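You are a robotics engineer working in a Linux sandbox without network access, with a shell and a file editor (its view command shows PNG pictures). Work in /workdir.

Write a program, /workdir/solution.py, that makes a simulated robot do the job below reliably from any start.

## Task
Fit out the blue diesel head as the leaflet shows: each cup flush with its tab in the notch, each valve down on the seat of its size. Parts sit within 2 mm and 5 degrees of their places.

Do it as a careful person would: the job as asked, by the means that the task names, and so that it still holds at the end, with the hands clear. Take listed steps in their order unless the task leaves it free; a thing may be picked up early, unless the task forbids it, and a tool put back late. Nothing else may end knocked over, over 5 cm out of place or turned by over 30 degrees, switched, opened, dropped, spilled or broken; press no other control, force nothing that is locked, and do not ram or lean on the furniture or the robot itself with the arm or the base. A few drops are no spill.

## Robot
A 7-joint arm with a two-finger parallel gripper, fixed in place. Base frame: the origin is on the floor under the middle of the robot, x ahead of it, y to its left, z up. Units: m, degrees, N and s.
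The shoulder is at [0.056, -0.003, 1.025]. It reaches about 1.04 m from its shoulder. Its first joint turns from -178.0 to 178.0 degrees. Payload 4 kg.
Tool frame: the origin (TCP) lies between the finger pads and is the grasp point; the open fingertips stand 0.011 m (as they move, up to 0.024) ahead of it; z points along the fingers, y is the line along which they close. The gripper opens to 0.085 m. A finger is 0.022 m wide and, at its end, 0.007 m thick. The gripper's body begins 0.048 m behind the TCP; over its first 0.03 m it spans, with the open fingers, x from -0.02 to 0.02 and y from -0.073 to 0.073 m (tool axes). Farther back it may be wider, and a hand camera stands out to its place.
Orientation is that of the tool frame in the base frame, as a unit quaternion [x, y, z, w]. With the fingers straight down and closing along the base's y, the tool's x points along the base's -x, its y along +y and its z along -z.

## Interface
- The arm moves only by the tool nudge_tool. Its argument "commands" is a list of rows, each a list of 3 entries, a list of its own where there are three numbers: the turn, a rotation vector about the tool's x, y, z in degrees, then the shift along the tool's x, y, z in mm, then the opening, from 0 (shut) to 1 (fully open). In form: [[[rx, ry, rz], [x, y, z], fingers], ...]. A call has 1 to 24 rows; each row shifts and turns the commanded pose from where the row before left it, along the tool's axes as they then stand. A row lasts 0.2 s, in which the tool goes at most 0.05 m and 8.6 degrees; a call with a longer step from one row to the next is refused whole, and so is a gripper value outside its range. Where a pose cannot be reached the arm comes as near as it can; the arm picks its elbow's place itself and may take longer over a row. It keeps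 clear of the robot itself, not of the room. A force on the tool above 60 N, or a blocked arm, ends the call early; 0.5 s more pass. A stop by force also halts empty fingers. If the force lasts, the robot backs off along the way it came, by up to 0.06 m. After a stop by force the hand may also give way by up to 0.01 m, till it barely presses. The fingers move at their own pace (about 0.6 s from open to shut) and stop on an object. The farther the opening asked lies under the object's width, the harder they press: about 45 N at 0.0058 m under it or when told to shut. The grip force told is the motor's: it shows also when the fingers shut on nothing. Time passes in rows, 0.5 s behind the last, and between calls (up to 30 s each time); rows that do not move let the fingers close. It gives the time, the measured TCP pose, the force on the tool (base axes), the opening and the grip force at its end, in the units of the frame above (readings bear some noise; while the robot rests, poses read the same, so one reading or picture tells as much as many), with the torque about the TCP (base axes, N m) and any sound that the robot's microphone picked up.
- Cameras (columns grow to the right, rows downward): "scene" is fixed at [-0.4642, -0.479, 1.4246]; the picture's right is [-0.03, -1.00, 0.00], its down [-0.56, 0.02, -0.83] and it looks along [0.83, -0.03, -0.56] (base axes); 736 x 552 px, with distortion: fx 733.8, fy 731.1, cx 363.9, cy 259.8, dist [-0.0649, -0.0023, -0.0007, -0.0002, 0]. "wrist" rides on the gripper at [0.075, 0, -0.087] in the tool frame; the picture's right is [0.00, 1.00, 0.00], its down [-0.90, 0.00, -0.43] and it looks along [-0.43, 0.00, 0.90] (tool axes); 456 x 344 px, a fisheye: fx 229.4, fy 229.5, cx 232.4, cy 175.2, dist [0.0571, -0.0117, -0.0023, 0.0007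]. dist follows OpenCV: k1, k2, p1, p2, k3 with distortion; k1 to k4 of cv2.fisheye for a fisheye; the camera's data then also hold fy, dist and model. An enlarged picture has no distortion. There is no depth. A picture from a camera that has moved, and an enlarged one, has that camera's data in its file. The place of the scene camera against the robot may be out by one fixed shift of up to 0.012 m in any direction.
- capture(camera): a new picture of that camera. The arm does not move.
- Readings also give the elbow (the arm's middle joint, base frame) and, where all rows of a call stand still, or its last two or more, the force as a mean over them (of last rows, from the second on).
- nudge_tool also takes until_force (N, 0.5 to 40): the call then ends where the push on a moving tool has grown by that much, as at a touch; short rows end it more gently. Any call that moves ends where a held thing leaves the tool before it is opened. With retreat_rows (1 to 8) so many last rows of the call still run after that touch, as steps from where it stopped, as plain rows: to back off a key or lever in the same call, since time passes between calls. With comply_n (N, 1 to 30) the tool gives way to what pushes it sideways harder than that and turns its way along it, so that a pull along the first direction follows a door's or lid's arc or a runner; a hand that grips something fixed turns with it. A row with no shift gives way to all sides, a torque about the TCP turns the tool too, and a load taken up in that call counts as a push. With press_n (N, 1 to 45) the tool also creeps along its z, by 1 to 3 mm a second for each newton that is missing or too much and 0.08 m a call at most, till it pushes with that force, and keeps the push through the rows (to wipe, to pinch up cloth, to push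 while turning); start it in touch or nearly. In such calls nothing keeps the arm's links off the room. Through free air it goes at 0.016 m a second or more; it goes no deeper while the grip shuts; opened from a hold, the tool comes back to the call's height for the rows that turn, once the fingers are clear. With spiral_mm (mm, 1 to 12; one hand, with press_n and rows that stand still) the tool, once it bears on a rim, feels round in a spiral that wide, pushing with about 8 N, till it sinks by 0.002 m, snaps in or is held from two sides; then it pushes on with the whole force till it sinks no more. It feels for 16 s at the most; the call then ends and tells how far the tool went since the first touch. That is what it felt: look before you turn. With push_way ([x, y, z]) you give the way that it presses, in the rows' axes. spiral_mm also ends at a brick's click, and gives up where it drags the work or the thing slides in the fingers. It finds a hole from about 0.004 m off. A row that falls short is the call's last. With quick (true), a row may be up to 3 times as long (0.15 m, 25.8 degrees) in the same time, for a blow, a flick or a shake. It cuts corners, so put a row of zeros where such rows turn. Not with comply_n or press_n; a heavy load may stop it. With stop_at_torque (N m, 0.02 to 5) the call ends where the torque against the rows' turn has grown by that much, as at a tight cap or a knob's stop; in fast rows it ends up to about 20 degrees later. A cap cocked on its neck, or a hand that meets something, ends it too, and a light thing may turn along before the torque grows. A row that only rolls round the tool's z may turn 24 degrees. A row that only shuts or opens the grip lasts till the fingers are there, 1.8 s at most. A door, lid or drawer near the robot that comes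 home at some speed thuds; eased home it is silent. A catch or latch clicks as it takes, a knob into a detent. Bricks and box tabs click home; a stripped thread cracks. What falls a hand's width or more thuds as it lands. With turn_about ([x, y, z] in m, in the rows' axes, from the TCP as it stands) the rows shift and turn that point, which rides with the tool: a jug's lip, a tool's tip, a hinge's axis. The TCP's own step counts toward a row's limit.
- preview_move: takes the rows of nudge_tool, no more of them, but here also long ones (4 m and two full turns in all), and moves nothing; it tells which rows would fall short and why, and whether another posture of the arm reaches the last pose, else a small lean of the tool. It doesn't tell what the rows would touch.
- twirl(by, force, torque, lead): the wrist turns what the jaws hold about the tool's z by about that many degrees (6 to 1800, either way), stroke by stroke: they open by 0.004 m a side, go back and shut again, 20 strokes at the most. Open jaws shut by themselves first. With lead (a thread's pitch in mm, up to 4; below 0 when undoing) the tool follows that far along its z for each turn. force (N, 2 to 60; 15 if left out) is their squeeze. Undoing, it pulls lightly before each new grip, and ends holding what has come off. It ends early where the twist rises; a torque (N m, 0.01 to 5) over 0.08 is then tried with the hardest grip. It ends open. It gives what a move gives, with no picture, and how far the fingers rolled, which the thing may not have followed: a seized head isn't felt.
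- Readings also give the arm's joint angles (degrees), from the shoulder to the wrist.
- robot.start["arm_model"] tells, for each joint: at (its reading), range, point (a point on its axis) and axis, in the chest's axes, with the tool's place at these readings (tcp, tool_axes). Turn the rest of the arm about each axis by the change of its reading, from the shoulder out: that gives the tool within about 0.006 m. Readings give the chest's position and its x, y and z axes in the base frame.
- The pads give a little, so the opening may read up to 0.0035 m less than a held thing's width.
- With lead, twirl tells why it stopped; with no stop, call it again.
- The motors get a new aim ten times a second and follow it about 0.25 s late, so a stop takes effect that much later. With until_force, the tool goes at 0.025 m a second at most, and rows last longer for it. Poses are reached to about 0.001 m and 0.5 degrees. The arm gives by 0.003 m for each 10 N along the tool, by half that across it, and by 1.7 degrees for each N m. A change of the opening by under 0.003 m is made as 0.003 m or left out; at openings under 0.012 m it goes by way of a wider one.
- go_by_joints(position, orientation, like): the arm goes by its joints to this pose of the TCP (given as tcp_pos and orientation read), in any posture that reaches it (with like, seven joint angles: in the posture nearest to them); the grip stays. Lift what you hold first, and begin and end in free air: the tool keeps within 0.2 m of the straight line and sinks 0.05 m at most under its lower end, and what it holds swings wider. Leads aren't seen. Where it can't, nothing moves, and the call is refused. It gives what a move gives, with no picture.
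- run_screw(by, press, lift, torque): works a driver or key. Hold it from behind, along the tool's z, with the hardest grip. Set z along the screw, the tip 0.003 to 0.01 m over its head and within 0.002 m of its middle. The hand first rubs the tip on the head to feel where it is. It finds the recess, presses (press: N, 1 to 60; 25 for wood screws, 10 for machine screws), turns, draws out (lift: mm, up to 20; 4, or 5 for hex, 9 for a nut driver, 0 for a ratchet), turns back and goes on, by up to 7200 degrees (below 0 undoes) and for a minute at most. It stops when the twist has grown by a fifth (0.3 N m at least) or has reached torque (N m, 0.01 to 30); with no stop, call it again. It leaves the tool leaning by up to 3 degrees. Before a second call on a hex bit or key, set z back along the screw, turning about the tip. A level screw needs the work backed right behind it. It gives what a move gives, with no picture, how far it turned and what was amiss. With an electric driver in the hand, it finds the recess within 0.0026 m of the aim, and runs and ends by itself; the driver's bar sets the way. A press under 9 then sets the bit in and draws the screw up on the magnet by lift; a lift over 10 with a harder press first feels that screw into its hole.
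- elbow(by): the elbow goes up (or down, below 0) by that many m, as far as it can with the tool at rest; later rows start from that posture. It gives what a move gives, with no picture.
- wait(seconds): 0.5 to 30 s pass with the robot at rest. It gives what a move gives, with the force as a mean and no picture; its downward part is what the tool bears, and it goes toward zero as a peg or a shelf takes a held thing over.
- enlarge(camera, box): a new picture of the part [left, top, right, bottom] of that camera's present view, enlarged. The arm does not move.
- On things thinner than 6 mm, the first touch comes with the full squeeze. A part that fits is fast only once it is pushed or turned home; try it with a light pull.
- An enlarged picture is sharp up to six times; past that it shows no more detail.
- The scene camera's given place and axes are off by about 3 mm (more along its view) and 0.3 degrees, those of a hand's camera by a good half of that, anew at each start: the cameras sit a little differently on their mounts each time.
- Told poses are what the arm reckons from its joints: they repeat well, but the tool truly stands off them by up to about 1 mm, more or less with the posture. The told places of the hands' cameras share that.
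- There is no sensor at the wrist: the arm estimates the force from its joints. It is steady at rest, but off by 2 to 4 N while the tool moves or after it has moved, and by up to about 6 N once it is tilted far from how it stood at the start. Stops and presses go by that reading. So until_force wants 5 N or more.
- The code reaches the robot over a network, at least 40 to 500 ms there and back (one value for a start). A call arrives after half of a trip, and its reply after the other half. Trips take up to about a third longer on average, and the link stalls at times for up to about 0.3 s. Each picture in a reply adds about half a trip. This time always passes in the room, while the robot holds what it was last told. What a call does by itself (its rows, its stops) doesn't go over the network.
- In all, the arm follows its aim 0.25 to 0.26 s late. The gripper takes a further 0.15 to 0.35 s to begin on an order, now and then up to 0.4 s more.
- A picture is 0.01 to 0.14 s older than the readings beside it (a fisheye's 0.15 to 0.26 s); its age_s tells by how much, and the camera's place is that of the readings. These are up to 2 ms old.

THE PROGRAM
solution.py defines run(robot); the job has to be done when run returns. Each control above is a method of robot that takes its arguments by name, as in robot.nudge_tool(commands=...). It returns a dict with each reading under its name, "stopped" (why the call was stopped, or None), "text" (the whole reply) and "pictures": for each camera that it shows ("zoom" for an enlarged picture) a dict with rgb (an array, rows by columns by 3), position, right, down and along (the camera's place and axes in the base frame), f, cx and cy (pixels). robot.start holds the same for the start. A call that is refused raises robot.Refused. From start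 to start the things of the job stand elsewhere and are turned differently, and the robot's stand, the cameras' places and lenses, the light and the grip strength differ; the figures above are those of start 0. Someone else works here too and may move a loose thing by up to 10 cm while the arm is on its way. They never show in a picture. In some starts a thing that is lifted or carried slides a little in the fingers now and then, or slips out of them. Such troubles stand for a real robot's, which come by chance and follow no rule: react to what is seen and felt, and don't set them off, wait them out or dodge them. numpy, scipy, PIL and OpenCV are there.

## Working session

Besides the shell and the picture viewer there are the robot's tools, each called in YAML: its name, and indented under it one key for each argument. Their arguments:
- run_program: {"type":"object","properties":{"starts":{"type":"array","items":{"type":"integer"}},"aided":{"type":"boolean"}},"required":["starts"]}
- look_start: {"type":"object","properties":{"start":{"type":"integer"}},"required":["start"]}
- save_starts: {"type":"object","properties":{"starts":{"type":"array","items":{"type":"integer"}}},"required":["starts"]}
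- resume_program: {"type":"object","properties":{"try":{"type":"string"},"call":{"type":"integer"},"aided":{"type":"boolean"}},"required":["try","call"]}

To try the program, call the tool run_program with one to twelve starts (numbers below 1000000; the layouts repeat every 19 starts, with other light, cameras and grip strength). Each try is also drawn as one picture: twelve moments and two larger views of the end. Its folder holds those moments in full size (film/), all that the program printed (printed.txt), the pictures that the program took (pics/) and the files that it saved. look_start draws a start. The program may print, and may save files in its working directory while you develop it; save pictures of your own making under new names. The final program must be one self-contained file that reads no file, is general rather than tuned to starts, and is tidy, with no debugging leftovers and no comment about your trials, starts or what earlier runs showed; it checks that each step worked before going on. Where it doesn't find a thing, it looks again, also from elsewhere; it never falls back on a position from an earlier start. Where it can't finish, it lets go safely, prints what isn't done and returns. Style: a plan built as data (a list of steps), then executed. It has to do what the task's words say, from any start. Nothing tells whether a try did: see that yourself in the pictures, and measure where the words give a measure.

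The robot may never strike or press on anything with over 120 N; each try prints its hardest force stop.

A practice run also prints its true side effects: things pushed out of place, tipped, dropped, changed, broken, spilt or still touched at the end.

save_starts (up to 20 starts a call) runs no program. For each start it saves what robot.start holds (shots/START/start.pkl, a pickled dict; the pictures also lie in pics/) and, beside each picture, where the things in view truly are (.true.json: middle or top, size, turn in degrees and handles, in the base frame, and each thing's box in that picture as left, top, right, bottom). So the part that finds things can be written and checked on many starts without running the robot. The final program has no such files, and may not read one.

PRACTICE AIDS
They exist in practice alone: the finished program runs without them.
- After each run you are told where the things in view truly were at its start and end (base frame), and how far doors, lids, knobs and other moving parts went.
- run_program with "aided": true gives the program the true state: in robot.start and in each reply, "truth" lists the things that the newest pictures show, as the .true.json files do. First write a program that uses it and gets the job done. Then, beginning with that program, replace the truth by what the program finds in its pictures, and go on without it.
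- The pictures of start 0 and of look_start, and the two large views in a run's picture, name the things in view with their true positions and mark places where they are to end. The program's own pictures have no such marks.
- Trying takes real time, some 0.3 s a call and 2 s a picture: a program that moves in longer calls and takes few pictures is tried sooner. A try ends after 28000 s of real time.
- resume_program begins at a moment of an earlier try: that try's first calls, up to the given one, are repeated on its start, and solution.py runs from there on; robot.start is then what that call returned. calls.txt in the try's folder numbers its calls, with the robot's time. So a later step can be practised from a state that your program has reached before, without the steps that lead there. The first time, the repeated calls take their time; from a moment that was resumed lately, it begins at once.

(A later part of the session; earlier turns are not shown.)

```bash
cd /workdir; ls; ls src dev; wc -l src/*; cat dev/build.sh; cat src/f_job.py
```

```text
__pycache__
bak
dev
pics
runs
shots
solution.py
src
start0
dev:
base.py
build.sh
cam.py
e1.py
e2.py
e3.py
e4.py
e5.py
ev.sh
ev2.sh
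exp1.py
exp2.py
exp3.py
exp_drop.py
exp_misc.py
exp_survey.py
exp_tight.py
exp_twist.py
final.py
lib.py
mkstate.py
mont.py
moves.py
pics.py
pk.py
pm.py
rep.py
show.py
slips.py
stat.py
state.py
sub.py
t1.py
t2.py
t20.py
t21.py
t22.py
t23.py
t24.py
t25.py
t26.py
t27.py
t28.py
t29.py
t3.py
t30.py
t31.py
t4.py
t40.py
t41.py
t42.py
t43.py
t44.py
t45.py
t46.py
t47.py
t48.py
t49.py
t5.py
t50.py
t51.py
t52.py
t53.py
t54.py
t55.py
t56.py
t57.py
t58.py
t59.py
t6.py
t60.py
t61.py
t62.py
t63.py
t64.py
t65.py
t66.py
t67.py
t68.py
t69.py
t70.py
t71.py
t72.py
t73.py

src:
a_model.py
b_view.py
c_head.py
d_parts.py
d_room.py
e_hand.py
e_plan.py
f_job.py
z_dev.py
  128 src/a_model.py
  260 src/b_view.py
   29 src/c_head.py
  190 src/d_parts.py
  161 src/d_room.py
  218 src/e_hand.py
  162 src/e_plan.py
  517 src/f_job.py
   30 src/z_dev.py
 1695 total
#!/bin/bash
cd /workdir
if [ "$1" = final ]; then python3 dev/final.py; else cat src/[a-z]_*.py > solution.py; fi
python3 -m py_compile solution.py && wc -l solution.py

# ---------------------------------------------------------------- the job

# Points of the head's frame to look down on: first the usual ones, then others.
SURVEYS = (((0.24, 0.08), (0.12, 0.13), (-0.04, 0.15), (-0.2, 0.1)),
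           ((0.2, 0.03), (0.28, 0.14), (0.06, 0.2), (-0.12, 0.2), (-0.28, 0.02), (-0.02, 0.05)))
FLUSH, ALIGNED = 1.2 * MM, 3.0


class Job:
    def __init__(self, robot):
        self.robot = robot
        self.hand = Hand(robot)
        self.head = None
        self.room = None
        self.free = {kind: list(range(len(CYLINDERS))) for kind in KINDS}
        self.held = None    # the pose, in the tool frame, of the part that the hand carries
        self.misled = []    # points at which a part was sighted but not found
        self.left = []      # the pose in which the hand last left a part on the bench
        self.failed = []    # tool poses in which taking a part did not work

    @property
    def deck(self):
        return self.head[2, 3]

    def place_of(self, kind, cylinder, head):
        return head @ level((CYLINDERS[cylinder] + kind.place[0], kind.place[1], 0), 90)

    def travel(self, goal, carried=None):
        self.hand.travel(goal, self.deck + 60 * MM + (carried.length - 20 * MM if carried else 0))

    # ------------------------------------------------ the head

    def sight_head(self):
        """Rough poses of the head with their scores: from the scene camera, then from the hand."""
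        hand, height = self.hand, BENCH_HEIGHT + DECK_OVER_BENCH
        scene = View(self.robot.start["pictures"]["scene"])
        middle = scene.eye + scene.pose[:3, 2] * (height - scene.eye[2]) / scene.pose[2, 2]
        yield spot_head(scene, middle, 0.6, np.arange(0, 360, 4))
        for aside in (0, -35, 35, -70, 70):
            point = np.r_[hand.shoulder[:2], height] + 0.6 * heading(hand.outward(middle) + aside)
            hand.travel(hand.lookout(point, height + 0.25), height + 0.25)
            yield spot_head(hand.glance(), point, 0.4, np.arange(0, 360, 4))
            yield spot_head(View(self.robot.capture(camera="scene")["pictures"]["scene"]),
                            middle, 0.6, np.arange(0, 360, 4))

    def find_head(self):
        hand = self.hand
        for rough, score in self.sight_head():
            log("rough head", desc(rough), score)
            if score > 0.5:
                self.head = rough
                self.travel(hand.lookout(rough[:3, 3], self.deck + 0.08, -140))
                view = hand.glance()
                rough, _ = spot_head(view, rough[:3, 3], 0.2, bearing(rough[:3, 0]) + span(-6, 6, 2))
                self.head, share = fit_outline([(view, deck_outline())], rough, (3, 3, 5, 0.3, 0.3, 2), 4 * MM)
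                log("head", desc(self.head), share)
                if share > 0.6:
                    return
        raise Trouble("the head was not found")

    def calibrate(self):
        """Find how the hand camera sits on its mount, from views of the deck with the hand turned."""
        hand, seen = self.hand, []
        for swing, lean in ((-150, 25), (-100, 0), (-30, 0), (-80, 20), (-150, 5)):
            self.travel(hand.lookout(self.head[:3, 3], self.deck + 0.07, swing, lean))
            view = hand.study(carry(self.head, corners((-0.09, -0.055, 0), (0.09, 0.055, 0))))
            head, share = fit_outline([(view, deck_outline())], self.head, (4, 4, 4, 1, 1, 1), 6 * MM)
            log("cal", desc(head), share)
            if share > 0.6:
                seen.append((view.told, inverse(view.pose) @ head))
        if len(seen) < 3:
            raise Trouble("the deck could not be measured")
        rough = self.head
        spread = np.repeat((0.4, 0.06), 3) * MM_AND_DEGREES
        play = np.repeat((1.5, 0.2), 3) * MM_AND_DEGREES

        def misses(state):
            mount, head = twist(state[:6]), rough @ twist(state[6:])
            return np.concatenate([state[:6] / play] + [
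                untwist(inverse(head) @ told @ mount @ relative) / spread for told, relative in seen])

        result = least_squares(misses, np.zeros(12), x_scale=1e-3, loss="soft_l1", f_scale=2)
        hand.mount, self.head = twist(result.x[:6]), rough @ twist(result.x[6:])
        log("mount", result.x[:3] / MM, np.degrees(result.x[3:6]), desc(self.head), np.round(result.fun[6:], 1))

    def feel_deck(self):
        """Touch the deck with the fingertips: the pictures leave its height least sure."""
        hand = self.hand
        spot = carry(self.head, (CYLINDERS[2] / 2, POCKET_Y - 3 * MM, FINGERTIP + 8 * MM))
        hand.set_jaws(0)
        for _ in range(3):
            self.travel(stance(spot, hand.outward(spot) - 150))
            touched = not hand.shift(-UP * 14 * MM, 0.7 * MM, until_force=5)
            rise = hand.pose[2, 3] - FINGERTIP - self.deck
            log("felt", rise / MM, hand.reply["force"], touched)
            hand.shift(UP * 20 * MM, 10 * MM)
            if touched and abs(rise) < 3 * MM:
                self.head = lifted(self.head, rise)
                hand.mount = inverse(hand.camera) @ pose((0, 0, -rise)) @ hand.camera @ hand.mount
                return
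        raise Trouble("the deck was not felt where it was seen")

    def look_at_cylinder(self, cylinder, hidden=()):
        """The head's pose in a picture of one cylinder, so that the arm's own errors drop out."""
        view = self.hand.study(carry(self.head, corners((-0.06, -0.052, 0), (0.06, 0.06, 0))
                                     + (CYLINDERS[cylinder], 0, 0)))
        head, share = fit_outline([(view.without(hidden), deck_outline())], self.head,
                                  (1.5, 1.5, 0.3, 0.1, 0.1, 0.2), 2.5 * MM)
        log("head here", (head[:3, 3] - self.head[:3, 3]) / MM, desc(head), share)
        return head if share > 0.5 else self.head

    # ------------------------------------------------ finding a part

    def survey(self, points):
        views = []
        for x, y in points:
            self.travel(self.hand.lookout(carry(self.head, (x, y, -0.08)), self.deck + 0.1))
            views.append(self.hand.glance())
        self.room = Room(self.head, views, [kind for kind in KINDS if self.free[kind]])

    def examine(self, kind, guess):
        """The pose of a part that may lie in any way, from three sides; None if it is not there."""
        hand, middle, views = self.hand, middle_of(kind, guess), []
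        floor, hidden = self.room.bench, [casting_of(self.head, CASTING_HEIGHT)]
        if middle[2] > self.deck - 10 * MM:
            floor, hidden = self.deck, []
        for lean, slant in ((0, (-0.1, 0.5)), (20, (0.55, 0)), (0, (-0.1, -0.5))):
            self.travel(hand.lookout(middle, self.deck + 0.08, lean=lean, slant=slant))
            self.room.views.append(hand.glance())
            views.append(hand.study(hull_of(kind, guess, 18 * MM)).without(hidden))
        if kind is CUP:
            part, score = fit_fallen_cup(views, middle, floor)
        else:
            guesses = [level(middle, yaw) @ pose(-middle) @ guess for yaw in span(-6, 6, 2)]
            part, score = fit_body(kind, views, guesses, dict(x=(-8, 8, 2), y=(-8, 8, 2), z=(-2, 8, 2)))
        log("examined", kind.name, desc(part), "middle", middle_of(kind, part) / MM, "x", part[:3, 0], score, truth(hand, part))
        if score < (0.58 if kind is CUP else 0.4):
            self.misled.append(middle)
            return None
        return part

    def believable(self, kind, guess, forgiven=0):
        return sum(np.linalg.norm(middle_of(kind, guess) - point) < 15 * MM for point in self.misled) <= forgiven

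    def fallen(self, kind):
        """Rough poses of parts that may have fallen, the likeliest first."""
        if kind is CUP:
            seated = [self.place_of(CUP, c, self.head) for c in range(len(CYLINDERS)) if c not in self.free[CUP]]
            guesses = [pose(middle) @ centred(CUP) for middle in self.room.spot_fallen_cups(seated)]
        else:
            guesses = self.room.spot_fallen_valves(kind)
        return self.left + [guess for guess in guesses if self.believable(kind, guess)][:4]

    def plan(self, kind, part):
        places = {c: self.place_of(kind, c, self.head) for c in self.free[kind]}
        return plan_move(self.hand, Space(self.room, kind, part), kind, part, places, self.failed)

    def moves(self, kind):
        """Moves for the parts in view: first for one that lies on the deck, last for others that have fallen."""
        wanted = len(self.free[kind])
        upright = [part for part in self.room.upright[kind] if self.believable(kind, part, 1)][:wanted]
        fallen = self.fallen(kind) if len(upright) < wanted else []
        urgent = int(bool(fallen) and over_deck(self.head, middle_of(kind, fallen[0])))

        def examined(guesses):
            parts = (self.examine(kind, guess) for guess in guesses if self.believable(kind, guess))
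            return (self.plan(kind, part) for part in parts if part is not None)

        yield from examined(fallen[:urgent])
        yield from sorted((self.plan(kind, part) for part in upright), key=lambda move: move.cost)
        yield from examined(fallen[urgent:])

    def choose_move(self, kind):
        """Look round, if need be from elsewhere too, and choose what to do next."""
        for points in SURVEYS:
            self.survey(points)
            for move in self.moves(kind):
                if np.isfinite(move.cost):
                    return move
            self.misled.clear()
        raise Missing(f"no {kind.name} was found that the hand can take")

    def measure(self, kind, guess):
        """The exact pose of a part that is near the guess and lies as the guess does, or None."""
        if tilt_of(guess) > 6:
            view = self.hand.study(hull_of(kind, guess, 14 * MM))
            part, score = locate(view, body_outline(kind, guess, view.eye), guess,
                                 dict(x=(-4, 4, 0.5), y=(-4, 4, 0.5)), pose(guess[:3, 3]))
            log("measure fallen", kind.name, (part[:3, 3] - guess[:3, 3]) / MM, score)
            return part if score > 0.45 else None
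        view = self.hand.study(carry(guess, arc(0, 0, 0, 32 * MM, 8)[:, :3]))
        ranges = dict(x=(-2, 2, 0.4), y=(-2, 2, 0.4), **(dict(rz=(-9, 9, 3)) if kind is CUP else {}))
        for rough, _ in spot_parts(view, kind, guess[:3, 3], 12 * MM, 0.7 if kind is CUP else 0.4)[:2]:
            part, score = locate(view, top_outline(kind, rough, view.eye), rough, ranges)
            log("measure", kind.name, desc(part), _, score, (part[:3, 3] - guess[:3, 3]) / MM, truth(self.hand, part))
            if score > (0.8 if kind is CUP else 0.55) and np.linalg.norm(part[:3, 3] - guess[:3, 3]) < 20 * MM:
                return level(part[:3, 3], bearing((part if kind is CUP else guess)[:3, 0]))
        return None

    # ------------------------------------------------ taking it

    def approach(self, kind, move):
        """Hover over the part and look at it again; gives the move as it now has to be made.

        A cup that does not show well from there is examined from other sides instead.
        """
        examined = False
        for _ in range(3):
            goal = move.part @ move.grip.tool
            self.hand.opening = move.grip.opening / FULL_OPENING
            self.travel(lifted(goal, 35 * MM))
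            part = self.measure(kind, move.part)
            if part is not None and np.all(np.less(gap_between(part, move.part), (5 * MM, 10))):
                return replace(move, part=part)
            if part is None and examined:
                return move
            if part is None and kind is CUP:
                part, examined = self.examine(kind, move.part), True
            if part is None:
                self.misled.append(middle_of(kind, move.part))
                self.failed.append(goal)
                break
            move = self.plan(kind, part)
            if not np.isfinite(move.cost):
                break
        raise Trouble("it is not where it was seen")

    def pick(self, kind, move):
        """Grip the part and lift it clear."""
        hand, goal = self.hand, move.part @ move.grip.tool
        self.failed.append(goal)
        hand.move(lifted(goal, 20 * MM))
        if not hand.move(goal, 3 * MM, until_force=7):
            log("! touched", (hand.pose[2, 3] - goal[2, 3]) / MM, hand.reply["force"])
            if hand.pose[2, 3] > goal[2, 3] + 3 * MM:
                raise Trouble("the fingers met something beside it")
            goal = lifted(goal, hand.pose[2, 3] - goal[2, 3] + 1 * MM)
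        hand.settle(goal, inverse(move.grip.tool)[:3, 3], 0.7 * MM)
        hand.set_jaws(0)
        if abs(hand.width - move.grip.width + 1 * MM) > (3 if move.grip.final else 8) * MM or hand.width < 3 * MM:
            raise Trouble("it is not between the fingers")
        held = inverse(hand.pose) @ move.part
        if move.cylinder is None:
            held[1, 3] -= middle_of(kind, held)[1]
        else:
            ahead = dict(x=(-3, 3, 0.3)) if tilt_of(move.part) < 45 else dict(z=(-5, 5, 0.3))
            turns = dict(rz=(-6, 6, 2)) if kind is CUP else {}
            with suppress(Trouble):    # the deck may hide it here; it is measured again over its place
                held = self.top_in_hand(kind, held, y=(-3, 3, 0.3), **ahead, **turns)
        log("gripped", hand.width, hand.reply["force"], held[:3, 3] / MM, (hand.pose @ held)[:3, 3] / MM, truth(hand))
        if not hand.shift(UP * (20 * MM if kind is CUP else 45 * MM), 6 * MM):
            raise Trouble("it did not come up with the fingers")
        self.held = held
        self.failed.pop()

    def top_in_hand(self, kind, held, **ranges):
        """The held part's pose in the tool frame, from its top; the ranges go along the hand's heading."""
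        hand = self.hand
        around = hull_of(kind, hand.pose @ held, 9 * MM)
        view = hand.study(around if kind is CUP else np.vstack([around[:12], around[:12] - UP * 14 * MM]))
        view.free = view.whole
        frame = hand.pose @ held
        square = frame @ turn("z", yaw_of(inverse(held)))
        outline = top_outline(kind, frame, view.eye)
        if kind is CUP:
            outline = np.vstack([outline, foot_outline(kind, frame, view.eye)])
        outline = outline[np.abs(carry(inverse(square) @ frame, outline[:, :3])[:, 1]) < kind.radius - 1.5 * MM]
        found, score = locate(view, outline, frame, ranges, square)
        log("top in hand", untwist(inverse(square) @ found @ inverse(frame) @ square) / MM_AND_DEGREES, score)
        if kind is CUP and "z" in ranges:
            ranges = dict(x=(-3, 3, 0.5), y=(0, 0, 0.3), z=(-3, 3, 0.5), rx=(0, 0, 0.5), ry=(-5, 5, 1), rz=(0, 0, 1))
            found, score = locate(view, outline, found, ranges, found @ inverse(frame) @ square)
            log("free in hand", untwist(inverse(square) @ found @ inverse(frame) @ square) / MM_AND_DEGREES, score)
        if score < 0.4:
            raise Trouble("it is not seen between the fingers")
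        return inverse(hand.pose) @ found

    def tip_in_hand(self, kind, held):
        """The held valve's pose in the tool frame, from where its tip shows against the deck."""
        hand = self.hand
        view = hand.study(hull_of(kind, hand.pose @ held, 14 * MM)[12:])
        frame = hand.pose @ held
        found, score = locate(view, foot_outline(kind, frame, view.eye), frame,
                              dict(rx=(-6, 6, 0.17), ry=(-6, 6, 0.17)))
        log("tip", np.degrees(untwist(inverse(frame) @ found)[3:]), score)
        if score < 0.6:
            raise Trouble("its stem is not seen")
        return inverse(hand.pose) @ found

    def release(self, width):
        self.hand.set_jaws(width + 1 * MM)
        self.hand.set_jaws(width + 10 * MM)
        self.held = None
        self.hand.shift(UP * 40 * MM, 10 * MM)

    def set_down(self, kind, rest):
        """Leave the held part on the bench in that pose."""
        hand = self.hand
        self.travel(lifted(rest @ inverse(self.held), 16 * MM), kind)
        hand.shift(-UP * 21 * MM, 1.2 * MM, until_force=7)
        log("set down", desc(hand.pose @ self.held), "for", desc(rest), hand.reply["force"], hand.width, truth(hand))
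        self.release(hand.width + 2 * MM)
        self.left = [rest]
        log("left", truth(hand, rest))

    def put_aside(self, kind):
        """Leave the held part on a free spot, as flat as the grip allows."""
        hand = self.hand
        hand.shift(UP * max(self.deck + 40 * MM + kind.length - hand.pose[2, 3], 0), 10 * MM)
        space = Space(self.room, kind, hand.pose @ self.held)
        grip = Grip(inverse(self.held), hand.width, 0)
        for slope in (0, 8, 25):
            rests = [lifted(rest @ turn("y", slope), 4 * MM + kind.length * heading(slope)[1])
                     for rest in resting_poses(hand, space, kind)]
            costs = efforts(hand, space, rests, [grip]) if rests else np.inf
            if np.isfinite(np.min(costs)):
                self.set_down(kind, rests[np.argmin(costs)])
                return

    def let_go(self, kind):
        """Empty the hand safely and draw it back."""
        hand = self.hand
        for _ in range(4):
            if self.held is None or hand.width < 3 * MM:
                self.held = None
                hand.set_jaws(max(hand.opening * FULL_OPENING, hand.width + 10 * MM))
                hand.shift(UP * 20 * MM, 10 * MM)
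                return
            with suppress(Trouble):
                self.put_aside(kind)
        raise Missing(f"there is no room to put the {kind.name} down, so the hand keeps it")

    # ------------------------------------------------ setting it in

    def tool_for(self, kind, place):
        """The tool pose that brings the held part to that place; a valve may be turned any way."""
        if kind is not CUP:
            upright = level(place[:3, 3], 0) @ inverse(self.held)
            place = level(place[:3, 3], self.hand.outward(place[:3, 3]) - 148 - yaw_of(upright))
        return place @ inverse(self.held)

    def line_up(self, kind, cylinder):
        """Measure the part in the fingers, where it may have slid; gives its place as seen from over it."""
        hand, place = self.hand, self.place_of(kind, cylinder, self.head)
        if kind is CUP:
            self.travel(lifted(self.tool_for(kind, place), kind.length + 14 * MM), kind)
            self.held = self.top_in_hand(kind, self.held, y=(-3, 3, 0.3), z=(-11, 4, 0.3), rz=(-2, 2, 2))
        else:
            plain = self.head @ level((CYLINDERS[cylinder] + np.sign(kind.place[0]) * 36 * MM, 28 * MM, 0), 90)
            self.travel(lifted(self.tool_for(kind, plain), kind.length + 28 * MM), kind)
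            self.held = self.top_in_hand(kind, self.held, y=(-3, 3, 0.3), z=(-23, 4, 0.3))
            hand.move(lifted(self.tool_for(kind, plain), kind.length + 14 * MM), 10 * MM)
            self.held = self.tip_in_hand(kind, self.held)
            hand.move(lifted(self.tool_for(kind, place), kind.length + 8 * MM), 10 * MM)
        log("in hand", self.held[:3, 3] / MM, desc(hand.pose @ self.held), truth(hand))
        head = self.look_at_cylinder(cylinder, [hull_of(kind, hand.pose @ self.held, 2 * MM)])
        return self.place_of(kind, cylinder, head)

    def enter(self, kind, place):
        """Lower the part's foot into its bore; tells whether it went in."""
        hand, home = self.hand, self.tool_for(kind, place)
        mouth, aim, enough = (0.0, 6 * MM, 3.5 * MM) if kind is CUP else (-GUIDE_DEPTH, 9 * MM, 6 * MM)
        foot = carry(self.held, -UP * kind.length)

        def depth():
            return place[2, 3] + mouth - carry(hand.pose, foot)[2]

        hand.move(lifted(home, kind.length + mouth + 3 * MM), 8 * MM)
        hand.settle(lifted(home, kind.length + mouth + 2 * MM), foot, 0.4 * MM)
        hand.shift(-UP * (aim - depth()), 0.7 * MM, until_force=6)
        log("first", depth() > enough, depth() / MM, hand.reply["force"], (carry(hand.pose, foot) - place[:3, 3]) / MM, truth(hand))
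        if depth() < enough and kind is CUP:
            hand.rest(4, press_n=8, spiral_mm=3, push_way=[float(v) for v in -hand.pose[2, :3]])
            log("spiral", depth() / MM, hand.reply["force"], (carry(hand.pose, foot) - place[:3, 3]) / MM, hand.reply["stopped"])
            hand.spin(foot, wrap(yaw_of(home) - yaw_of(hand.pose)))
        if hand.width < 3 * MM:
            raise Trouble("it has slipped out of the fingers")
        return depth() > enough

    def insert(self, kind, cylinder):
        hand = self.hand
        for _ in range(4):
            if self.enter(kind, self.line_up(kind, cylinder)):
                lowest = carry(hand.pose, np.vstack(hand_blocks(hand.width)))[:, 2].min()
                if lowest > self.deck + 2 * MM:
                    hand.shift(UP * (self.deck + 1 * MM - lowest), 3 * MM, until_force=8)
                log("down", (lowest - self.deck) / MM, (carry(hand.pose, self.held[:3, 3])[2] - self.deck) / MM, hand.reply["force"], truth(hand))
                self.release(2 * kind.radius)
                return
            hand.shift(UP * (30 * MM), 6 * MM)
        raise Trouble("it does not go in")

    def check(self, kind, cylinder):
        """How high the part stands over its place and how far it is turned; None if it is not there."""
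        hand = self.hand
        middle = carry(self.head, (CYLINDERS[cylinder], 0, 0))
        self.travel(hand.lookout(middle, self.deck + 0.06, lean=20, slant=(0.7, 0)))
        place = self.place_of(kind, cylinder, self.look_at_cylinder(cylinder))
        view = hand.study(hull_of(kind, place, 10 * MM)[:12])
        outline = top_outline(kind, place, view.eye) if kind is CUP else arc(0, 0, 0, kind.face, 80)
        frame, score = locate(view, outline, place, dict(
            x=(0, 0, 0.1), y=(0, 0, 0.1), z=(-1, 16, 0.3), **(dict(rz=(-30, 30, 2)) if kind is CUP else {})))
        if kind is CUP:    # the notch may hide an edge of the tab, so the slot tells its turn better
            frame, _ = fit_outline([(view, face_outline())], frame, (0.2, 0.2, 0.2, 0, 0, 3), 0.5 * MM)
            inner = edge_scores(view, slot_outline(), [frame], 0.3 * MM)[0]
            there = inner > 0.5
        else:
            throat = arc(0, 0, -4 * MM, kind.radius - 4 * MM, 40, 1)    # it shows in an empty seat alone
            inner = edge_scores(view, throat, place @ trial_moves(dict(z=(-2, 2, 0.4))), 0.5 * MM).max()
            there = score > inner + 0.15
        off = untwist(inverse(place) @ frame)
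        log("check", kind.name, cylinder, off[:3] / MM, np.degrees(off[5]), score, inner, truth(hand, place))
        return (off[2], np.degrees(off[5])) if there else None

    def touch(self, kind, cylinder, height, width, angle):
        """Bring the fingertips, that far apart, down on a place till they touch; leaves room to turn by that angle."""
        hand, spot = self.hand, self.place_of(kind, cylinder, self.head)[:3, 3]
        hand.opening = width / FULL_OPENING
        over = stance(spot + UP * (FINGERTIP + height + 4 * MM), hand.outward(spot) - 143 - angle / 2)
        self.travel(over)
        hand.settle(over, UP * FINGERTIP, 0.5 * MM)
        hand.shift(-UP * (height + 8 * MM), 1 * MM, until_force=6)

    def press(self, kind, cylinder, height, angle):
        """Press on the part with the shut fingertips and turn them by that angle."""
        hand, still = self.hand, np.zeros(3)
        self.touch(kind, cylinder, height, 0.0, angle)
        log("press", hand.reply["force"], (hand.pose[2, 3] - FINGERTIP - self.deck) / MM, truth(hand), yaw_of(hand.pose))
        hand.send([((0, 0, -angle / 6), still)] * 6 + [(still, still)] * 2, press_n=8)
        log("turned", angle, hand.reply["force"], truth(hand), yaw_of(hand.pose))

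    def turn_by_rim(self, cylinder, height, angle):
        """Take a cup whose tab lies on the deck by its rim, and turn it by that angle."""
        hand = self.hand
        self.touch(CUP, cylinder, height, 2 * CUP.radius + 8 * MM, angle)
        log("rim", hand.reply["force"], (hand.pose[2, 3] - FINGERTIP - self.deck) / MM, truth(hand), yaw_of(hand.pose))
        hand.set_jaws(2 * CUP.radius - 2 * MM)
        log("rim held", hand.width, hand.reply["force"], (hand.pose[2, 3] - FINGERTIP - self.deck) / MM, truth(hand), yaw_of(hand.pose))
        hand.spin(UP * FINGERTIP, angle)
        log("rim turned", angle, hand.width, hand.reply["force"], truth(hand), yaw_of(hand.pose))
        self.release(2 * CUP.radius)

    def seat(self, kind, cylinder):
        """Check a place, and press and turn its part till it sits right; tells whether a part is there."""
        slip, before = 3.5, None
        for tries in range(12):
            found = self.check(kind, cylinder)
            if found is None:
                return False
            height, angle = found
            if height < FLUSH and abs(angle) < min(ALIGNED + 0.2 * tries, 4.5):
                return True
            if kind is CUP and height > FLUSH and abs(angle) > 5.5 and tries % 3 < 2:
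                self.turn_by_rim(cylinder, height, -angle)
                continue
            if before is not None:
                slip = slip + 2 if angle * before > 0 else slip / 2
            before = angle
            self.press(kind, cylinder, height, -angle - slip * np.sign(angle))
        raise Trouble(f"the {kind.name} of cylinder {cylinder + 1} does not sit right")

    # ------------------------------------------------ steps of the plan

    def fit(self, kind):
        """Bring one more part of this kind to a free place in the head."""
        self.misled, self.left, self.failed = [], [], []
        for _ in range(16):
            cylinder = None
            try:
                move = self.approach(kind, self.choose_move(kind))
                self.pick(kind, move)
                cylinder = move.cylinder
                if cylinder is None:
                    self.set_down(kind, move.rest)
                else:
                    self.insert(kind, cylinder)
            except (Trouble, self.robot.Refused) as trouble:
                log("TROUBLE", trouble)
                print(f"{kind.name}: {trouble}; trying again")
                self.let_go(kind)
            if cylinder is not None and self.seat(kind, cylinder):
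                self.free[kind].remove(cylinder)
                return
        raise Trouble(f"the {kind.name} could not be fitted")

    def inspect(self):
        wrong = [f"the {kind.name} of cylinder {cylinder + 1}" for cylinder in range(len(CYLINDERS))
                 for kind in KINDS if not self.seat(kind, cylinder)]
        if wrong:
            raise Trouble("missing: " + ", ".join(wrong))

    def withdraw(self):
        self.hand.move(self.hand.drawn_in(lifted(self.hand.pose, 0.08)))


PLAN = [
    ("find the head", Job.find_head, ()),
    ("calibrate the hand camera", Job.calibrate, ()),
    ("feel the height of the deck", Job.feel_deck, ()),
    *[(f"fit {kind.name} {number}", Job.fit, (kind,)) for kind in KINDS for number in (1, 2, 3)],
    ("check all nine places", Job.inspect, ()),
]


def run(robot):
    job = Job(robot)
    for index, (name, action, arguments) in enumerate(PLAN):
        try:
            action(job, *arguments)
        except (Trouble, Missing, robot.Refused) as trouble:
            print(f"Stopped at '{name}': {trouble}.")
            print("Not done: " + "; ".join(step[0] for step in PLAN[index:]) + ".")
            break
    else:
        print("All cups and valves are fitted.")
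    job.withdraw()
```

```bash
cd /workdir; cat src/e_plan.py
```

```text
# ---------------------------------------------------------------- ways to hold a part and to turn it over

@dataclass(frozen=True)
class Grip:
    tool: np.ndarray    # the tool's pose in the part's frame
    width: float        # the part's width between the pads
    cost: float
    final: bool = False  # whether the part can be set into the head with it
    aside: float = 0.0  # how far one finger has to rake the part in

    @property
    def opening(self):
        return min(self.width + 2 * self.aside + 12 * MM, FULL_OPENING)


@dataclass(frozen=True)
class Move:
    """Take the part so, and bring it to that cylinder or else to rest on the bench in that pose."""
    part: np.ndarray
    grip: Grip
    cost: float
    cylinder: int = None
    rest: np.ndarray = None


def from_above(angle, lean, depth, ahead=0.0):
    """A tool pose that has the middle of the part's top that deep between the pads (mm)."""
    return stance((0, 0, 0), angle, lean) @ pose((-ahead * MM, 0, -depth * MM))


def nested(angle, lean):
    """A leaning tool pose whose fingertips clear the bench both with the cup standing and lying."""
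    cos, sin, _ = heading(abs(lean))
    tip = -UP * (15 - 11 * sin) - np.sign(lean) * heading(angle) * (11 - 11 * cos)
    return stance(tip * MM, angle, lean) @ pose((0, 0, -FINGERTIP))


def cup_grips():
    """Grips beside the tab for setting a cup in, and others for tipping it over and rolling it."""
    across, beside_tab = 2 * CUP.radius, np.r_[-36:37:6, 144:217:6]
    steep = (35, 45, 55, -35, -45, -55)
    bottom, middle = pose(-UP * CUP.length) @ turn("x", 180), inverse(centred(CUP))
    grips = [Grip(from_above(angle, lean, 14 + 0.1 * abs(lean)), across, 0.03 * abs(wrap(angle - 10)), True)
             for angle in beside_tab for lean in span(-32, 32, 8)]
    grips += [Grip(nested(angle, lean), across, 0) for angle in beside_tab for lean in steep]
    grips += [Grip(bottom @ nested(angle, lean), across, 0) for angle in (0, 180) for lean in steep]
    grips += [Grip(middle @ turn("z", angle) @ turn("x", 90) @ level(UP * (3 * MM - FINGERTIP), flip), CUP.length, 0)
              for angle in range(0, 360, 10) for flip in (0, 180)]
    return grips


def loose_grips(part):
    """Grips from all round on a cup that lies in this pose, good enough to fetch it.

    For tight places there are also shallow grips, grips off its middle, and wide ones
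    in which one finger rakes the cup in.
    """
    axis, middle, grips = part[:3, 2], middle_of(CUP, part), []

    def extent(way):
        along = min(abs(axis @ way), 1)
        return 2 * CUP.radius * np.sqrt(1 - along ** 2) + CUP.length * along, min(along, np.sqrt(1 - along ** 2))

    for yaw, lean in product(bearing(axis) + np.arange(0, 360, 10), (0, 7, -7, 15, -15, 30, -30, 45, -45)):
        tool, (cos, sin, _) = stance(middle, yaw, lean), heading(abs(lean))
        width, askew = extent(tool[:3, 1])
        on_tab = abs(part[:3, 0] @ tool[:3, 1]) > 0.6
        reach = 7 * MM * (1 if abs(axis @ tool[:3, 1]) > 0.8 else abs(axis @ tool[:3, 2]))
        for ahead, aside, height in product((0, 6, -6), (0, 20, -20), (4, 12)):
            past_middle = (extent(UP)[0] / 2 + (ahead * tool[2, 0] - height - 11 * sin) * MM) / cos
            if past_middle + reach > 1 * MM:
                at = tool @ pose((ahead * MM, aside * MM, min(past_middle, 12 * MM) - FINGERTIP))
                cost = 5 + 60 * askew + 15 * on_tab + 2 * abs(ahead) + 2 * abs(aside) + 2 * (height - 4)
                grips.append(Grip(inverse(part) @ at, width + 4 * MM * on_tab, cost, aside=abs(aside) * MM))
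    return grips


def valve_grips(kind):
    across = 2 * kind.radius
    grips = [Grip(from_above(0, lean, 5), across, 0, True) for lean in (20, 26)]
    grips += [Grip(from_above(0, lean, 11), across, 10, True) for lean in (20, 26)]
    grips += [Grip(from_above(0, lean, 17 - (across - 28 * MM) / 2 / MM, -3), across, 20, True) for lean in (28, 36)]
    for along in (-14, 4, 22):
        for lean in (0, 15, -15, 30, -30):
            tip = np.array([along, 0, 2.5 + 11 * heading(abs(lean))[1]]) * MM
            grips += [Grip(inverse(lying(kind)) @ stance(tip, yaw, lean) @ pose(-UP * FINGERTIP), 2 * STEM_RADIUS,
                           0.5 * (along + 14)) for yaw in (0, 180)]
    return grips


GRIPS = {CUP: cup_grips(), LARGE: valve_grips(LARGE), SMALL: valve_grips(SMALL)}
CROWDING_COST = np.array([0, 5, 25, 60, np.inf])
REGRIP_COST = 80


def efforts(hand, space, frames, grips):
    """How awkward each grip is on a part in each of these poses; infinite where it cannot be had."""
    tools = np.array(frames)[:, None] @ np.array([grip.tool for grip in grips])
    costs = np.full(tools.shape[:2], np.inf)
    able = (lean_of(tools) < 63) & (np.abs(tools[..., 2, 1]) < 0.35)
    leeway = np.full(costs.shape, -1.0)
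    leeway[able] = np.minimum(hand.leeway(tools[able]), hand.leeway(lifted(tools[able], 45 * MM)))
    able = leeway >= 0
    for column, grip in enumerate(grips):
        some = tools[able[:, column], column]
        if len(some):
            points = np.vstack(hand_blocks(grip.opening)) @ np.swapaxes(some[:, :3, :3], 1, 2) + some[:, None, :3, 3]
            costs[able[:, column], column] = (CROWDING_COST[space.crowding(points)] + 0.1 * lean_of(some)
                                              + 40 * np.abs(some[:, 2, 1]) + 0.03 * np.abs(hand.swing(some) + 125))
    return costs + 2 * np.maximum(10 - leeway, 0)


def resting_poses(hand, space, kind):
    """Poses in which a part can be left on a free spot of the bench."""
    ways = [lying(kind)]
    if kind is CUP:
        ways += [pose(UP * CUP.length), turn("x", 180)]
        ways += [lying(CUP) @ turn("z", roll) for roll in (60, -60, 110, -110)]
    return [level(spot, yaw) @ way for spot in space.free_spots(hand.shoulder)
            for yaw in range(0, 360, 30) for way in ways]


def plan_move(hand, space, kind, part, places, failed):
    """The first move of the easiest way to one of these places, regripping on the bench if need be.

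    Tool poses like those that have `failed` count as harder. The cost is infinite where there is no way.
    """
    grips, cylinders = GRIPS[kind], list(places)
    alike = [part] if kind is CUP else [part @ turn("z", angle) for angle in range(0, 360, 15)]

    def costs_of(some):
        costs = efforts(hand, space, alike, some) + [grip.cost for grip in some]
        for tool in failed:
            apart = inverse(tool) @ np.array(alike)[:, None] @ np.array([grip.tool for grip in some])
            costs += 30 * ((np.linalg.norm(apart[..., :3, 3], axis=-1) < 10 * MM) & (apart[..., 0, 0] > 0.95))
        return costs

    taking = costs_of(grips)
    placing = np.tile([0 if grip.final else np.inf for grip in grips], (len(places), 1))
    if kind is CUP:
        placing = placing + efforts(hand, space, [lifted(places[c], 14 * MM) for c in cylinders], grips)
    onward = direct = placing.min(axis=0)
    rests = resting_poses(hand, space, kind) if np.min(taking + direct) > REGRIP_COST else []
    if rests and kind is CUP:
        loose = loose_grips(part)
        grips = grips + [loose[index] for index in np.argsort(costs_of(loose)[0])[:120]]
        taking = costs_of(grips)
        onward = direct = np.r_[direct, np.full(len(grips) - len(direct), np.inf)]
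    if rests:
        resting, own = efforts(hand, space, rests, grips), np.array([grip.cost for grip in grips])
        for _ in range(6):
            leaving = resting + np.min(resting + own + onward, axis=1, keepdims=True) + REGRIP_COST
            onward = np.minimum(direct, leaving.min(axis=0))
    row, column = np.unravel_index(np.argmin(taking + onward), taking.shape)
    cost = taking[row, column] + onward[column]
    log("plan", desc(part), "cost", cost, taking[row, column], "grip", column, grips[column].cost, grips[column].aside, "lean", lean_of(alike[row] @ grips[column].tool), "swing", hand.swing(alike[row] @ grips[column].tool), len(rests))
    if not np.isfinite(cost):
        return Move(part, grips[column], cost)
    if direct[column] <= onward[column]:
        return Move(alike[row], grips[column], cost, cylinder=cylinders[np.argmin(placing[:, column])])
    return Move(alike[row], grips[column], cost, rest=rests[np.argmin(leaving[:, column])])
```

```bash
cd /workdir; cat src/a_model.py src/e_hand.py
```

```text
"""Fit three precombustion cups and six valves into the diesel head.

The head is found in the pictures and the hand camera is calibrated on it.
Each part is then found, gripped, measured in the fingers against the head,
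set in, pressed home and checked. Lengths are in metres, angles in degrees.
"""
import copy
from contextlib import suppress
from dataclasses import dataclass, replace
from itertools import product

import cv2
import numpy as np
from scipy import ndimage
from scipy.optimize import least_squares
from scipy.spatial.transform import Rotation

MM = 0.001
UP = np.array([0.0, 0.0, 1.0])

# The head, in its own frame: origin in the middle of the deck, y toward the notches.
DECK_HALF = (135 * MM, 60 * MM)
DECK_OVER_BENCH = 115 * MM
CASTING_HEIGHT, PLATE_HEIGHT, BOLT_HEIGHT = 66 * MM, 8 * MM, 14 * MM
PLATE_RIM = np.array([15 * MM, 0.0])    # how far the base plate stands out from under the deck
BENCH_HEIGHT, BLOCK_HEIGHT = 0.74, 40 * MM
CYLINDERS = (-80 * MM, 0.0, 80 * MM)
POCKET_Y, POCKET_RADIUS = 25 * MM, 14.25 * MM
SEAT_Y, GUIDE_DEPTH = -14 * MM, 18 * MM
DRILLINGS = (
    [(x * MM, y * MM, 5 * MM) for x in (-120, -40, 40, 120) for y in (-46, 42)]
    + [(c + x * MM, 51 * MM, 2.9 * MM) for c in CYLINDERS for x in (-27, 27)]
    + [(c, -49 * MM, 2.9 * MM) for c in CYLINDERS])


@dataclass(frozen=True)
class Kind:
    """A kind of part. Its frame lies in the middle of its top face, z up, a cup's tab along x."""
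    name: str
    radius: float
    face: float      # radius of its top face, inside the chamfer
    length: float
    stands: float    # height of its top over the bench while it waits
    place: tuple     # where it belongs, from the middle line of its cylinder


CUP = Kind("cup", 14 * MM, 13.9 * MM, 18 * MM, 18 * MM, (0.0, POCKET_Y))
LARGE = Kind("large valve", 18 * MM, 17.55 * MM, 98 * MM, 104 * MM, (18.5 * MM, SEAT_Y))
SMALL = Kind("small valve", 14 * MM, 13.68 * MM, 98 * MM, 104 * MM, (-20.5 * MM, SEAT_Y))
KINDS = (CUP, LARGE, SMALL)
STEM_RADIUS, RIM_HEIGHT = 3.5 * MM, 1.6 * MM
TAB_HALF, TAB_END, TAB_HEIGHT, CHAMFER = 2.4 * MM, 18.4 * MM, 3 * MM, 1.1 * MM
SLOT_X, SLOT_RADIUS, SLOT_HALF = -5.2 * MM, 3.25 * MM, 2.95 * MM


# ---------------------------------------------------------------- poses

def pose(position=(0, 0, 0), axes=None):
    out = np.eye(4)
    out[:3, 3] = position
    if axes is not None:
        out[:3, :3] = axes
    return out


def turn(axis, degrees):
    return pose(axes=Rotation.from_euler(axis, degrees, degrees=True).as_matrix())


def level(position, yaw):
    return pose(position) @ turn("z", yaw)


def twist(six):
    """The pose for a shift (m) and a rotation vector (rad)."""
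    return pose(six[:3], Rotation.from_rotvec(six[3:]).as_matrix())


def untwist(frame):
    return np.r_[frame[:3, 3], Rotation.from_matrix(frame[:3, :3]).as_rotvec()]


def inverse(frame):
    return pose(-frame[:3, :3].T @ frame[:3, 3], frame[:3, :3].T)


def carry(frame, points):
    return np.asarray(points, float) @ frame[:3, :3].T + frame[:3, 3]


def lifted(frame, height):
    return pose(UP * height) @ frame


def bearing(vector):
    return np.degrees(np.arctan2(vector[..., 1], vector[..., 0]))


def heading(degrees):
    return np.array([np.cos(np.radians(degrees)), np.sin(np.radians(degrees)), 0.0])


def wrap(degrees):
    return (degrees + 180) % 360 - 180


def tilt_of(frame):
    return np.degrees(np.arccos(np.clip(frame[2, 2], -1, 1)))


def gap_between(one, other):
    """The distance and the angle between two poses."""
    six = untwist(inverse(one) @ other)
    return np.linalg.norm(six[:3]), np.degrees(np.linalg.norm(six[3:]))


def unit(vectors):
    return vectors / (np.linalg.norm(vectors, axis=-1, keepdims=True) + 1e-12)


def span(low, high, step):
    return np.arange(low, high + step / 2, step)


def corners(low, high):
    return np.array([(x, y, z) for x in (low[0], high[0]) for y in (low[1], high[1])
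                     for z in (low[2], high[2])], float)


# ---------------------------------------------------------------- the hand

FULL_OPENING = 85 * MM
FINGERTIP = 24 * MM
FLIP = turn("x", 180)
WRIST_TURN = 160    # the hand may turn this far either way from having its camera face outward


class Trouble(Exception):
    """Something did not work out; another try may."""


class Missing(Exception):
    """Something that the job needs cannot be had."""


def stance(position, yaw, lean=0.0):
    """A tool pose: fingers down, the camera toward `yaw`, the fingers leaning away from it."""
    return level(position, yaw) @ FLIP @ turn("y", -lean)


def yaw_of(tool):
    return bearing(tool[..., :3, 1]) + 90


def lean_of(tool):
    """How far the fingers are from pointing straight down."""
    return np.degrees(np.arccos(np.clip(-tool[..., 2, 2], -1, 1)))


def hand_blocks(width):
    """The hand as blocks of points in the tool frame: fingers, links, body, camera and wrist."""
    gap = width / 2 / MM
    spans = [((-11, s * gap, -14), (11, s * (gap + 8), 24)) for s in (-1, 1)]
    spans += [((-14, s * gap, -26), (14, s * (gap + 33), -9)) for s in (-1, 1)]
    spans += [((-20, -70, -85), (20, 70, -26)), ((-36, -36, -150), (36, 36, -80)),
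              ((-53, -16, -125), (-30, 16, -82)), ((62, -15, -120), (100, 15, -79)),
              ((38, -47, -170), (80, 47, -120)), ((-44, -44, -330), (44, 44, -150))]
    blocks = []
    for low, high in spans:
        axes = [np.linspace(a, b, int(abs(b - a) / (18 - high[2] / 8)) + 2) for a, b in zip(low, high)]
        blocks.append(np.stack(np.meshgrid(*axes), -1).reshape(-1, 3) * MM)
    return blocks


class Hand:
    """The arm with its gripper and cameras, moved by poses in the base frame."""

    def __init__(self, robot):
        self.robot = robot
        self.mount = np.eye(4)
        self.opening = 1.0
        self.note(robot.start)
        model, chest = robot.start["arm_model"], np.array(robot.start["chest position"])
        joints = np.array(model["point"]) + chest
        self.shoulder = np.r_[joints[0, :2], joints[1, 2]]
        self.upper_arm = np.linalg.norm(joints[3] - joints[1])
        self.forearm = np.linalg.norm(joints[5] - joints[3])
        self.wrist = np.linalg.norm(np.array(model["tcp"]) + chest - joints[5])
        self.lens = robot.start["pictures"]["wrist"]
        self.camera = inverse(self.pose) @ View(self.lens).told

    def note(self, reply):
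        self.reply = reply
        self.pose = pose(reply["tcp_pos"], Rotation.from_quat(reply["orientation"]).as_matrix())
        self.width = reply["width"]
        return reply

    # reach

    def outward(self, point):
        return bearing(point - self.shoulder)

    def wrist_at(self, tool):
        """Where the wrist is for this tool pose, from the shoulder."""
        return tool[..., :3, 3] - self.wrist * tool[..., :3, 2] - self.shoulder

    def swing(self, tool):
        return wrap(yaw_of(tool) - bearing(self.wrist_at(tool)))

    def slack(self, tool):
        """How much farther out the wrist could go at this height."""
        x, y, z = self.wrist_at(tool).T
        return np.sqrt(np.maximum((self.upper_arm + self.forearm - 8 * MM) ** 2 - z ** 2, 0)) - np.hypot(x, y)

    def leeway(self, tools):
        """How many degrees these poses are from the arm's limits, with its elbow up and its wrist bent down."""
        wrist = self.wrist_at(tools)
        far = np.linalg.norm(wrist, axis=1, keepdims=True)
        bend = (self.forearm ** 2 + far ** 2 - self.upper_arm ** 2) / (2 * self.forearm * far)
        rise = np.arcsin(wrist[:, 2:] / far) - np.arccos(np.clip(bend, -1, 1))
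        out = unit(wrist * (1, 1, 0))
        forearm = np.cos(rise) * out + np.sin(rise) * UP
        hinge = np.cross(forearm, tools[:, :3, 2])

        def angle(one, other):
            return np.degrees(np.arccos(np.clip(np.sum(one * other, axis=1), -1, 1)))

        return np.min([np.minimum(self.slack(tools), far[:, 0] - 0.28) / (1.5 * MM),
                       83 - angle(hinge, np.cross(UP, out)),
                       110 - angle(forearm, tools[:, :3, 2]),
                       WRIST_TURN - angle(unit(hinge), -tools[:, :3, 1]),
                       WRIST_TURN - np.abs(self.swing(tools))], axis=0)

    def drawn_in(self, tool):
        """The pose, brought in toward the shoulder as far as the arm's length asks."""
        for _ in range(3):
            tool = pose(heading(self.outward(tool[:3, 3])) * min(self.slack(tool), 0)) @ tool
        return tool

    # motion

    def send(self, rows, **options):
        """Run rows of (turn, shift); tells whether they all ran."""
        rows = [[[float(v) for v in spin], [float(v) for v in shift], self.opening] for spin, shift in rows]
        for first in range(0, len(rows), 24):
            if self.note(self.robot.nudge_tool(commands=rows[first:first + 24], **options))["stopped"]:
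                return False
        return True

    def rest(self, count=1, **options):
        return self.send([(np.zeros(3), np.zeros(3))] * count, **options)

    def path(self, start, goal, step):
        """Poses along a straight line, turning the way round that the wrist allows."""
        swing = self.swing(goal) - self.swing(start)
        spin = swing + wrap(yaw_of(goal) - yaw_of(start) - swing)
        rest = untwist(inverse(start) @ turn("z", -spin) @ goal)[3:]
        way = goal[:3, 3] - start[:3, 3]
        count = int(max(np.linalg.norm(way) / step, (abs(spin) + np.degrees(np.linalg.norm(rest))) / 7)) + 1
        return [pose(start[:3, 3] + share * way,
                     (turn("z", share * spin) @ start @ twist(np.r_[0, 0, 0, share * rest]))[:3, :3])
                for share in np.arange(1, count + 1) / count]

    def follow(self, poses, **options):
        steps = [untwist(inverse(a) @ b) for a, b in zip([self.pose] + poses, poses + poses[-1:])]
        return self.send([(np.degrees(step[3:]), step[:3] / MM) for step in steps], **options)

    def move(self, goal, step=25 * MM, **options):
        return self.follow(self.path(self.pose, goal, step), **options)

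    def shift(self, way, step, **options):
        return self.move(pose(way) @ self.pose, step, **options)

    def spin(self, point, angle):
        """Turn about the upright through a point of the tool frame."""
        pivot = carry(self.pose, point)
        return self.move(level(pivot, angle) @ pose(-pivot) @ self.pose, 1 * MM)

    def travel(self, goal, height):
        """Rise to that height, cross over and come down to the goal.

        The hand crosses upright if it leans far, or if the wrist could not keep its lean on the way.
        """
        ends = [self.drawn_in(lifted(end, max(height - end[2, 3], 0))) for end in (self.pose, goal)]
        crossing = np.array([self.drawn_in(p) for p in self.path(*ends, 28 * MM)])
        steepest = 33 if self.leeway(crossing).min() > -1 else 0
        tops = [self.drawn_in(stance(end[:3, 3], yaw_of(end))) if lean_of(end) > steepest else end for end in ends]
        stops = [self.pose, ends[0], *tops, ends[1], goal]
        poses = []
        for leg, (start, end) in enumerate(zip(stops, stops[1:])):
            if leg in (0, 4) and not np.allclose(start, end, atol=1e-4):
                poses += self.path(start, end, 20 * MM)
            elif leg == 2 or not np.allclose(start, end, atol=1e-4):
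                poses += [self.drawn_in(p) for p in self.path(start, end, 28 * MM)]
        if not self.follow(poses):
            raise Trouble("the arm was stopped on its way: " + self.reply["stopped"])
        if gap_between(self.pose, goal)[0] > 10 * MM or gap_between(self.pose, goal)[1] > 5:
            raise Trouble("the arm fell short of its goal")

    def settle(self, goal, point, within):
        """Creep till a point of the tool frame stands over its goal; the joints move in small jerks."""
        for _ in range(4):
            miss = carry(goal, point) - carry(self.pose, point)
            skew = np.degrees(np.linalg.norm(untwist(inverse(self.pose) @ goal)[3:]))
            if np.hypot(*miss[:2]) < within and abs(miss[2]) < 1.2 * MM and skew < 0.45:
                return
            if skew < 0.35:
                self.shift(0.7 * miss, 4 * MM)
            else:
                self.move(goal, 4 * MM)

    def set_jaws(self, width):
        self.opening = float(np.clip(width / FULL_OPENING, 0, 1))
        self.rest()

    # sight

    def masked(self, picture):
        view = View(picture, self.mount)
        self.pose = view.told @ inverse(self.camera)
        return view.without([carry(self.pose, block) for block in hand_blocks(self.width)[:5]])

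    def glance(self):
        """The hand camera's whole picture."""
        return self.masked(self.robot.capture(camera="wrist")["pictures"]["wrist"])

    def study(self, points):
        """An enlarged picture of these points from the hand camera."""
        view = View(self.lens)
        view.pose = self.pose @ self.camera @ self.mount
        pixels, size = view.project(points), np.array(view.free.shape[::-1])
        low, high = np.clip(pixels.min(axis=0), 0, size), np.clip(pixels.max(axis=0), 0, size)
        half = np.clip((high - low) / 2, 30, size / 2)
        middle = np.clip((low + high) / 2, half, size - half)
        box = [int(v) for v in np.r_[middle - half, middle + half]]
        return self.masked(self.robot.enlarge(camera="wrist", box=box)["pictures"]["zoom"])

    def lookout(self, point, height, swing=-145, lean=15, slant=(0.3, 0.0)):
        """A pose at that height from which the camera looks down on the point, past the fingers.

        `slant` sets the camera off from over the point: ahead and aside, for each unit of its height.
        """
        tool = stance((0, 0, height), self.outward(point) + swing, lean)
        eye = carry(tool, self.camera[:3, 3])
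        over = carry(level(point, yaw_of(tool)), np.r_[slant, 0] * (eye[2] - point[2]))
        return self.drawn_in(pose((over - eye) * (1, 1, 0)) @ tool)
```

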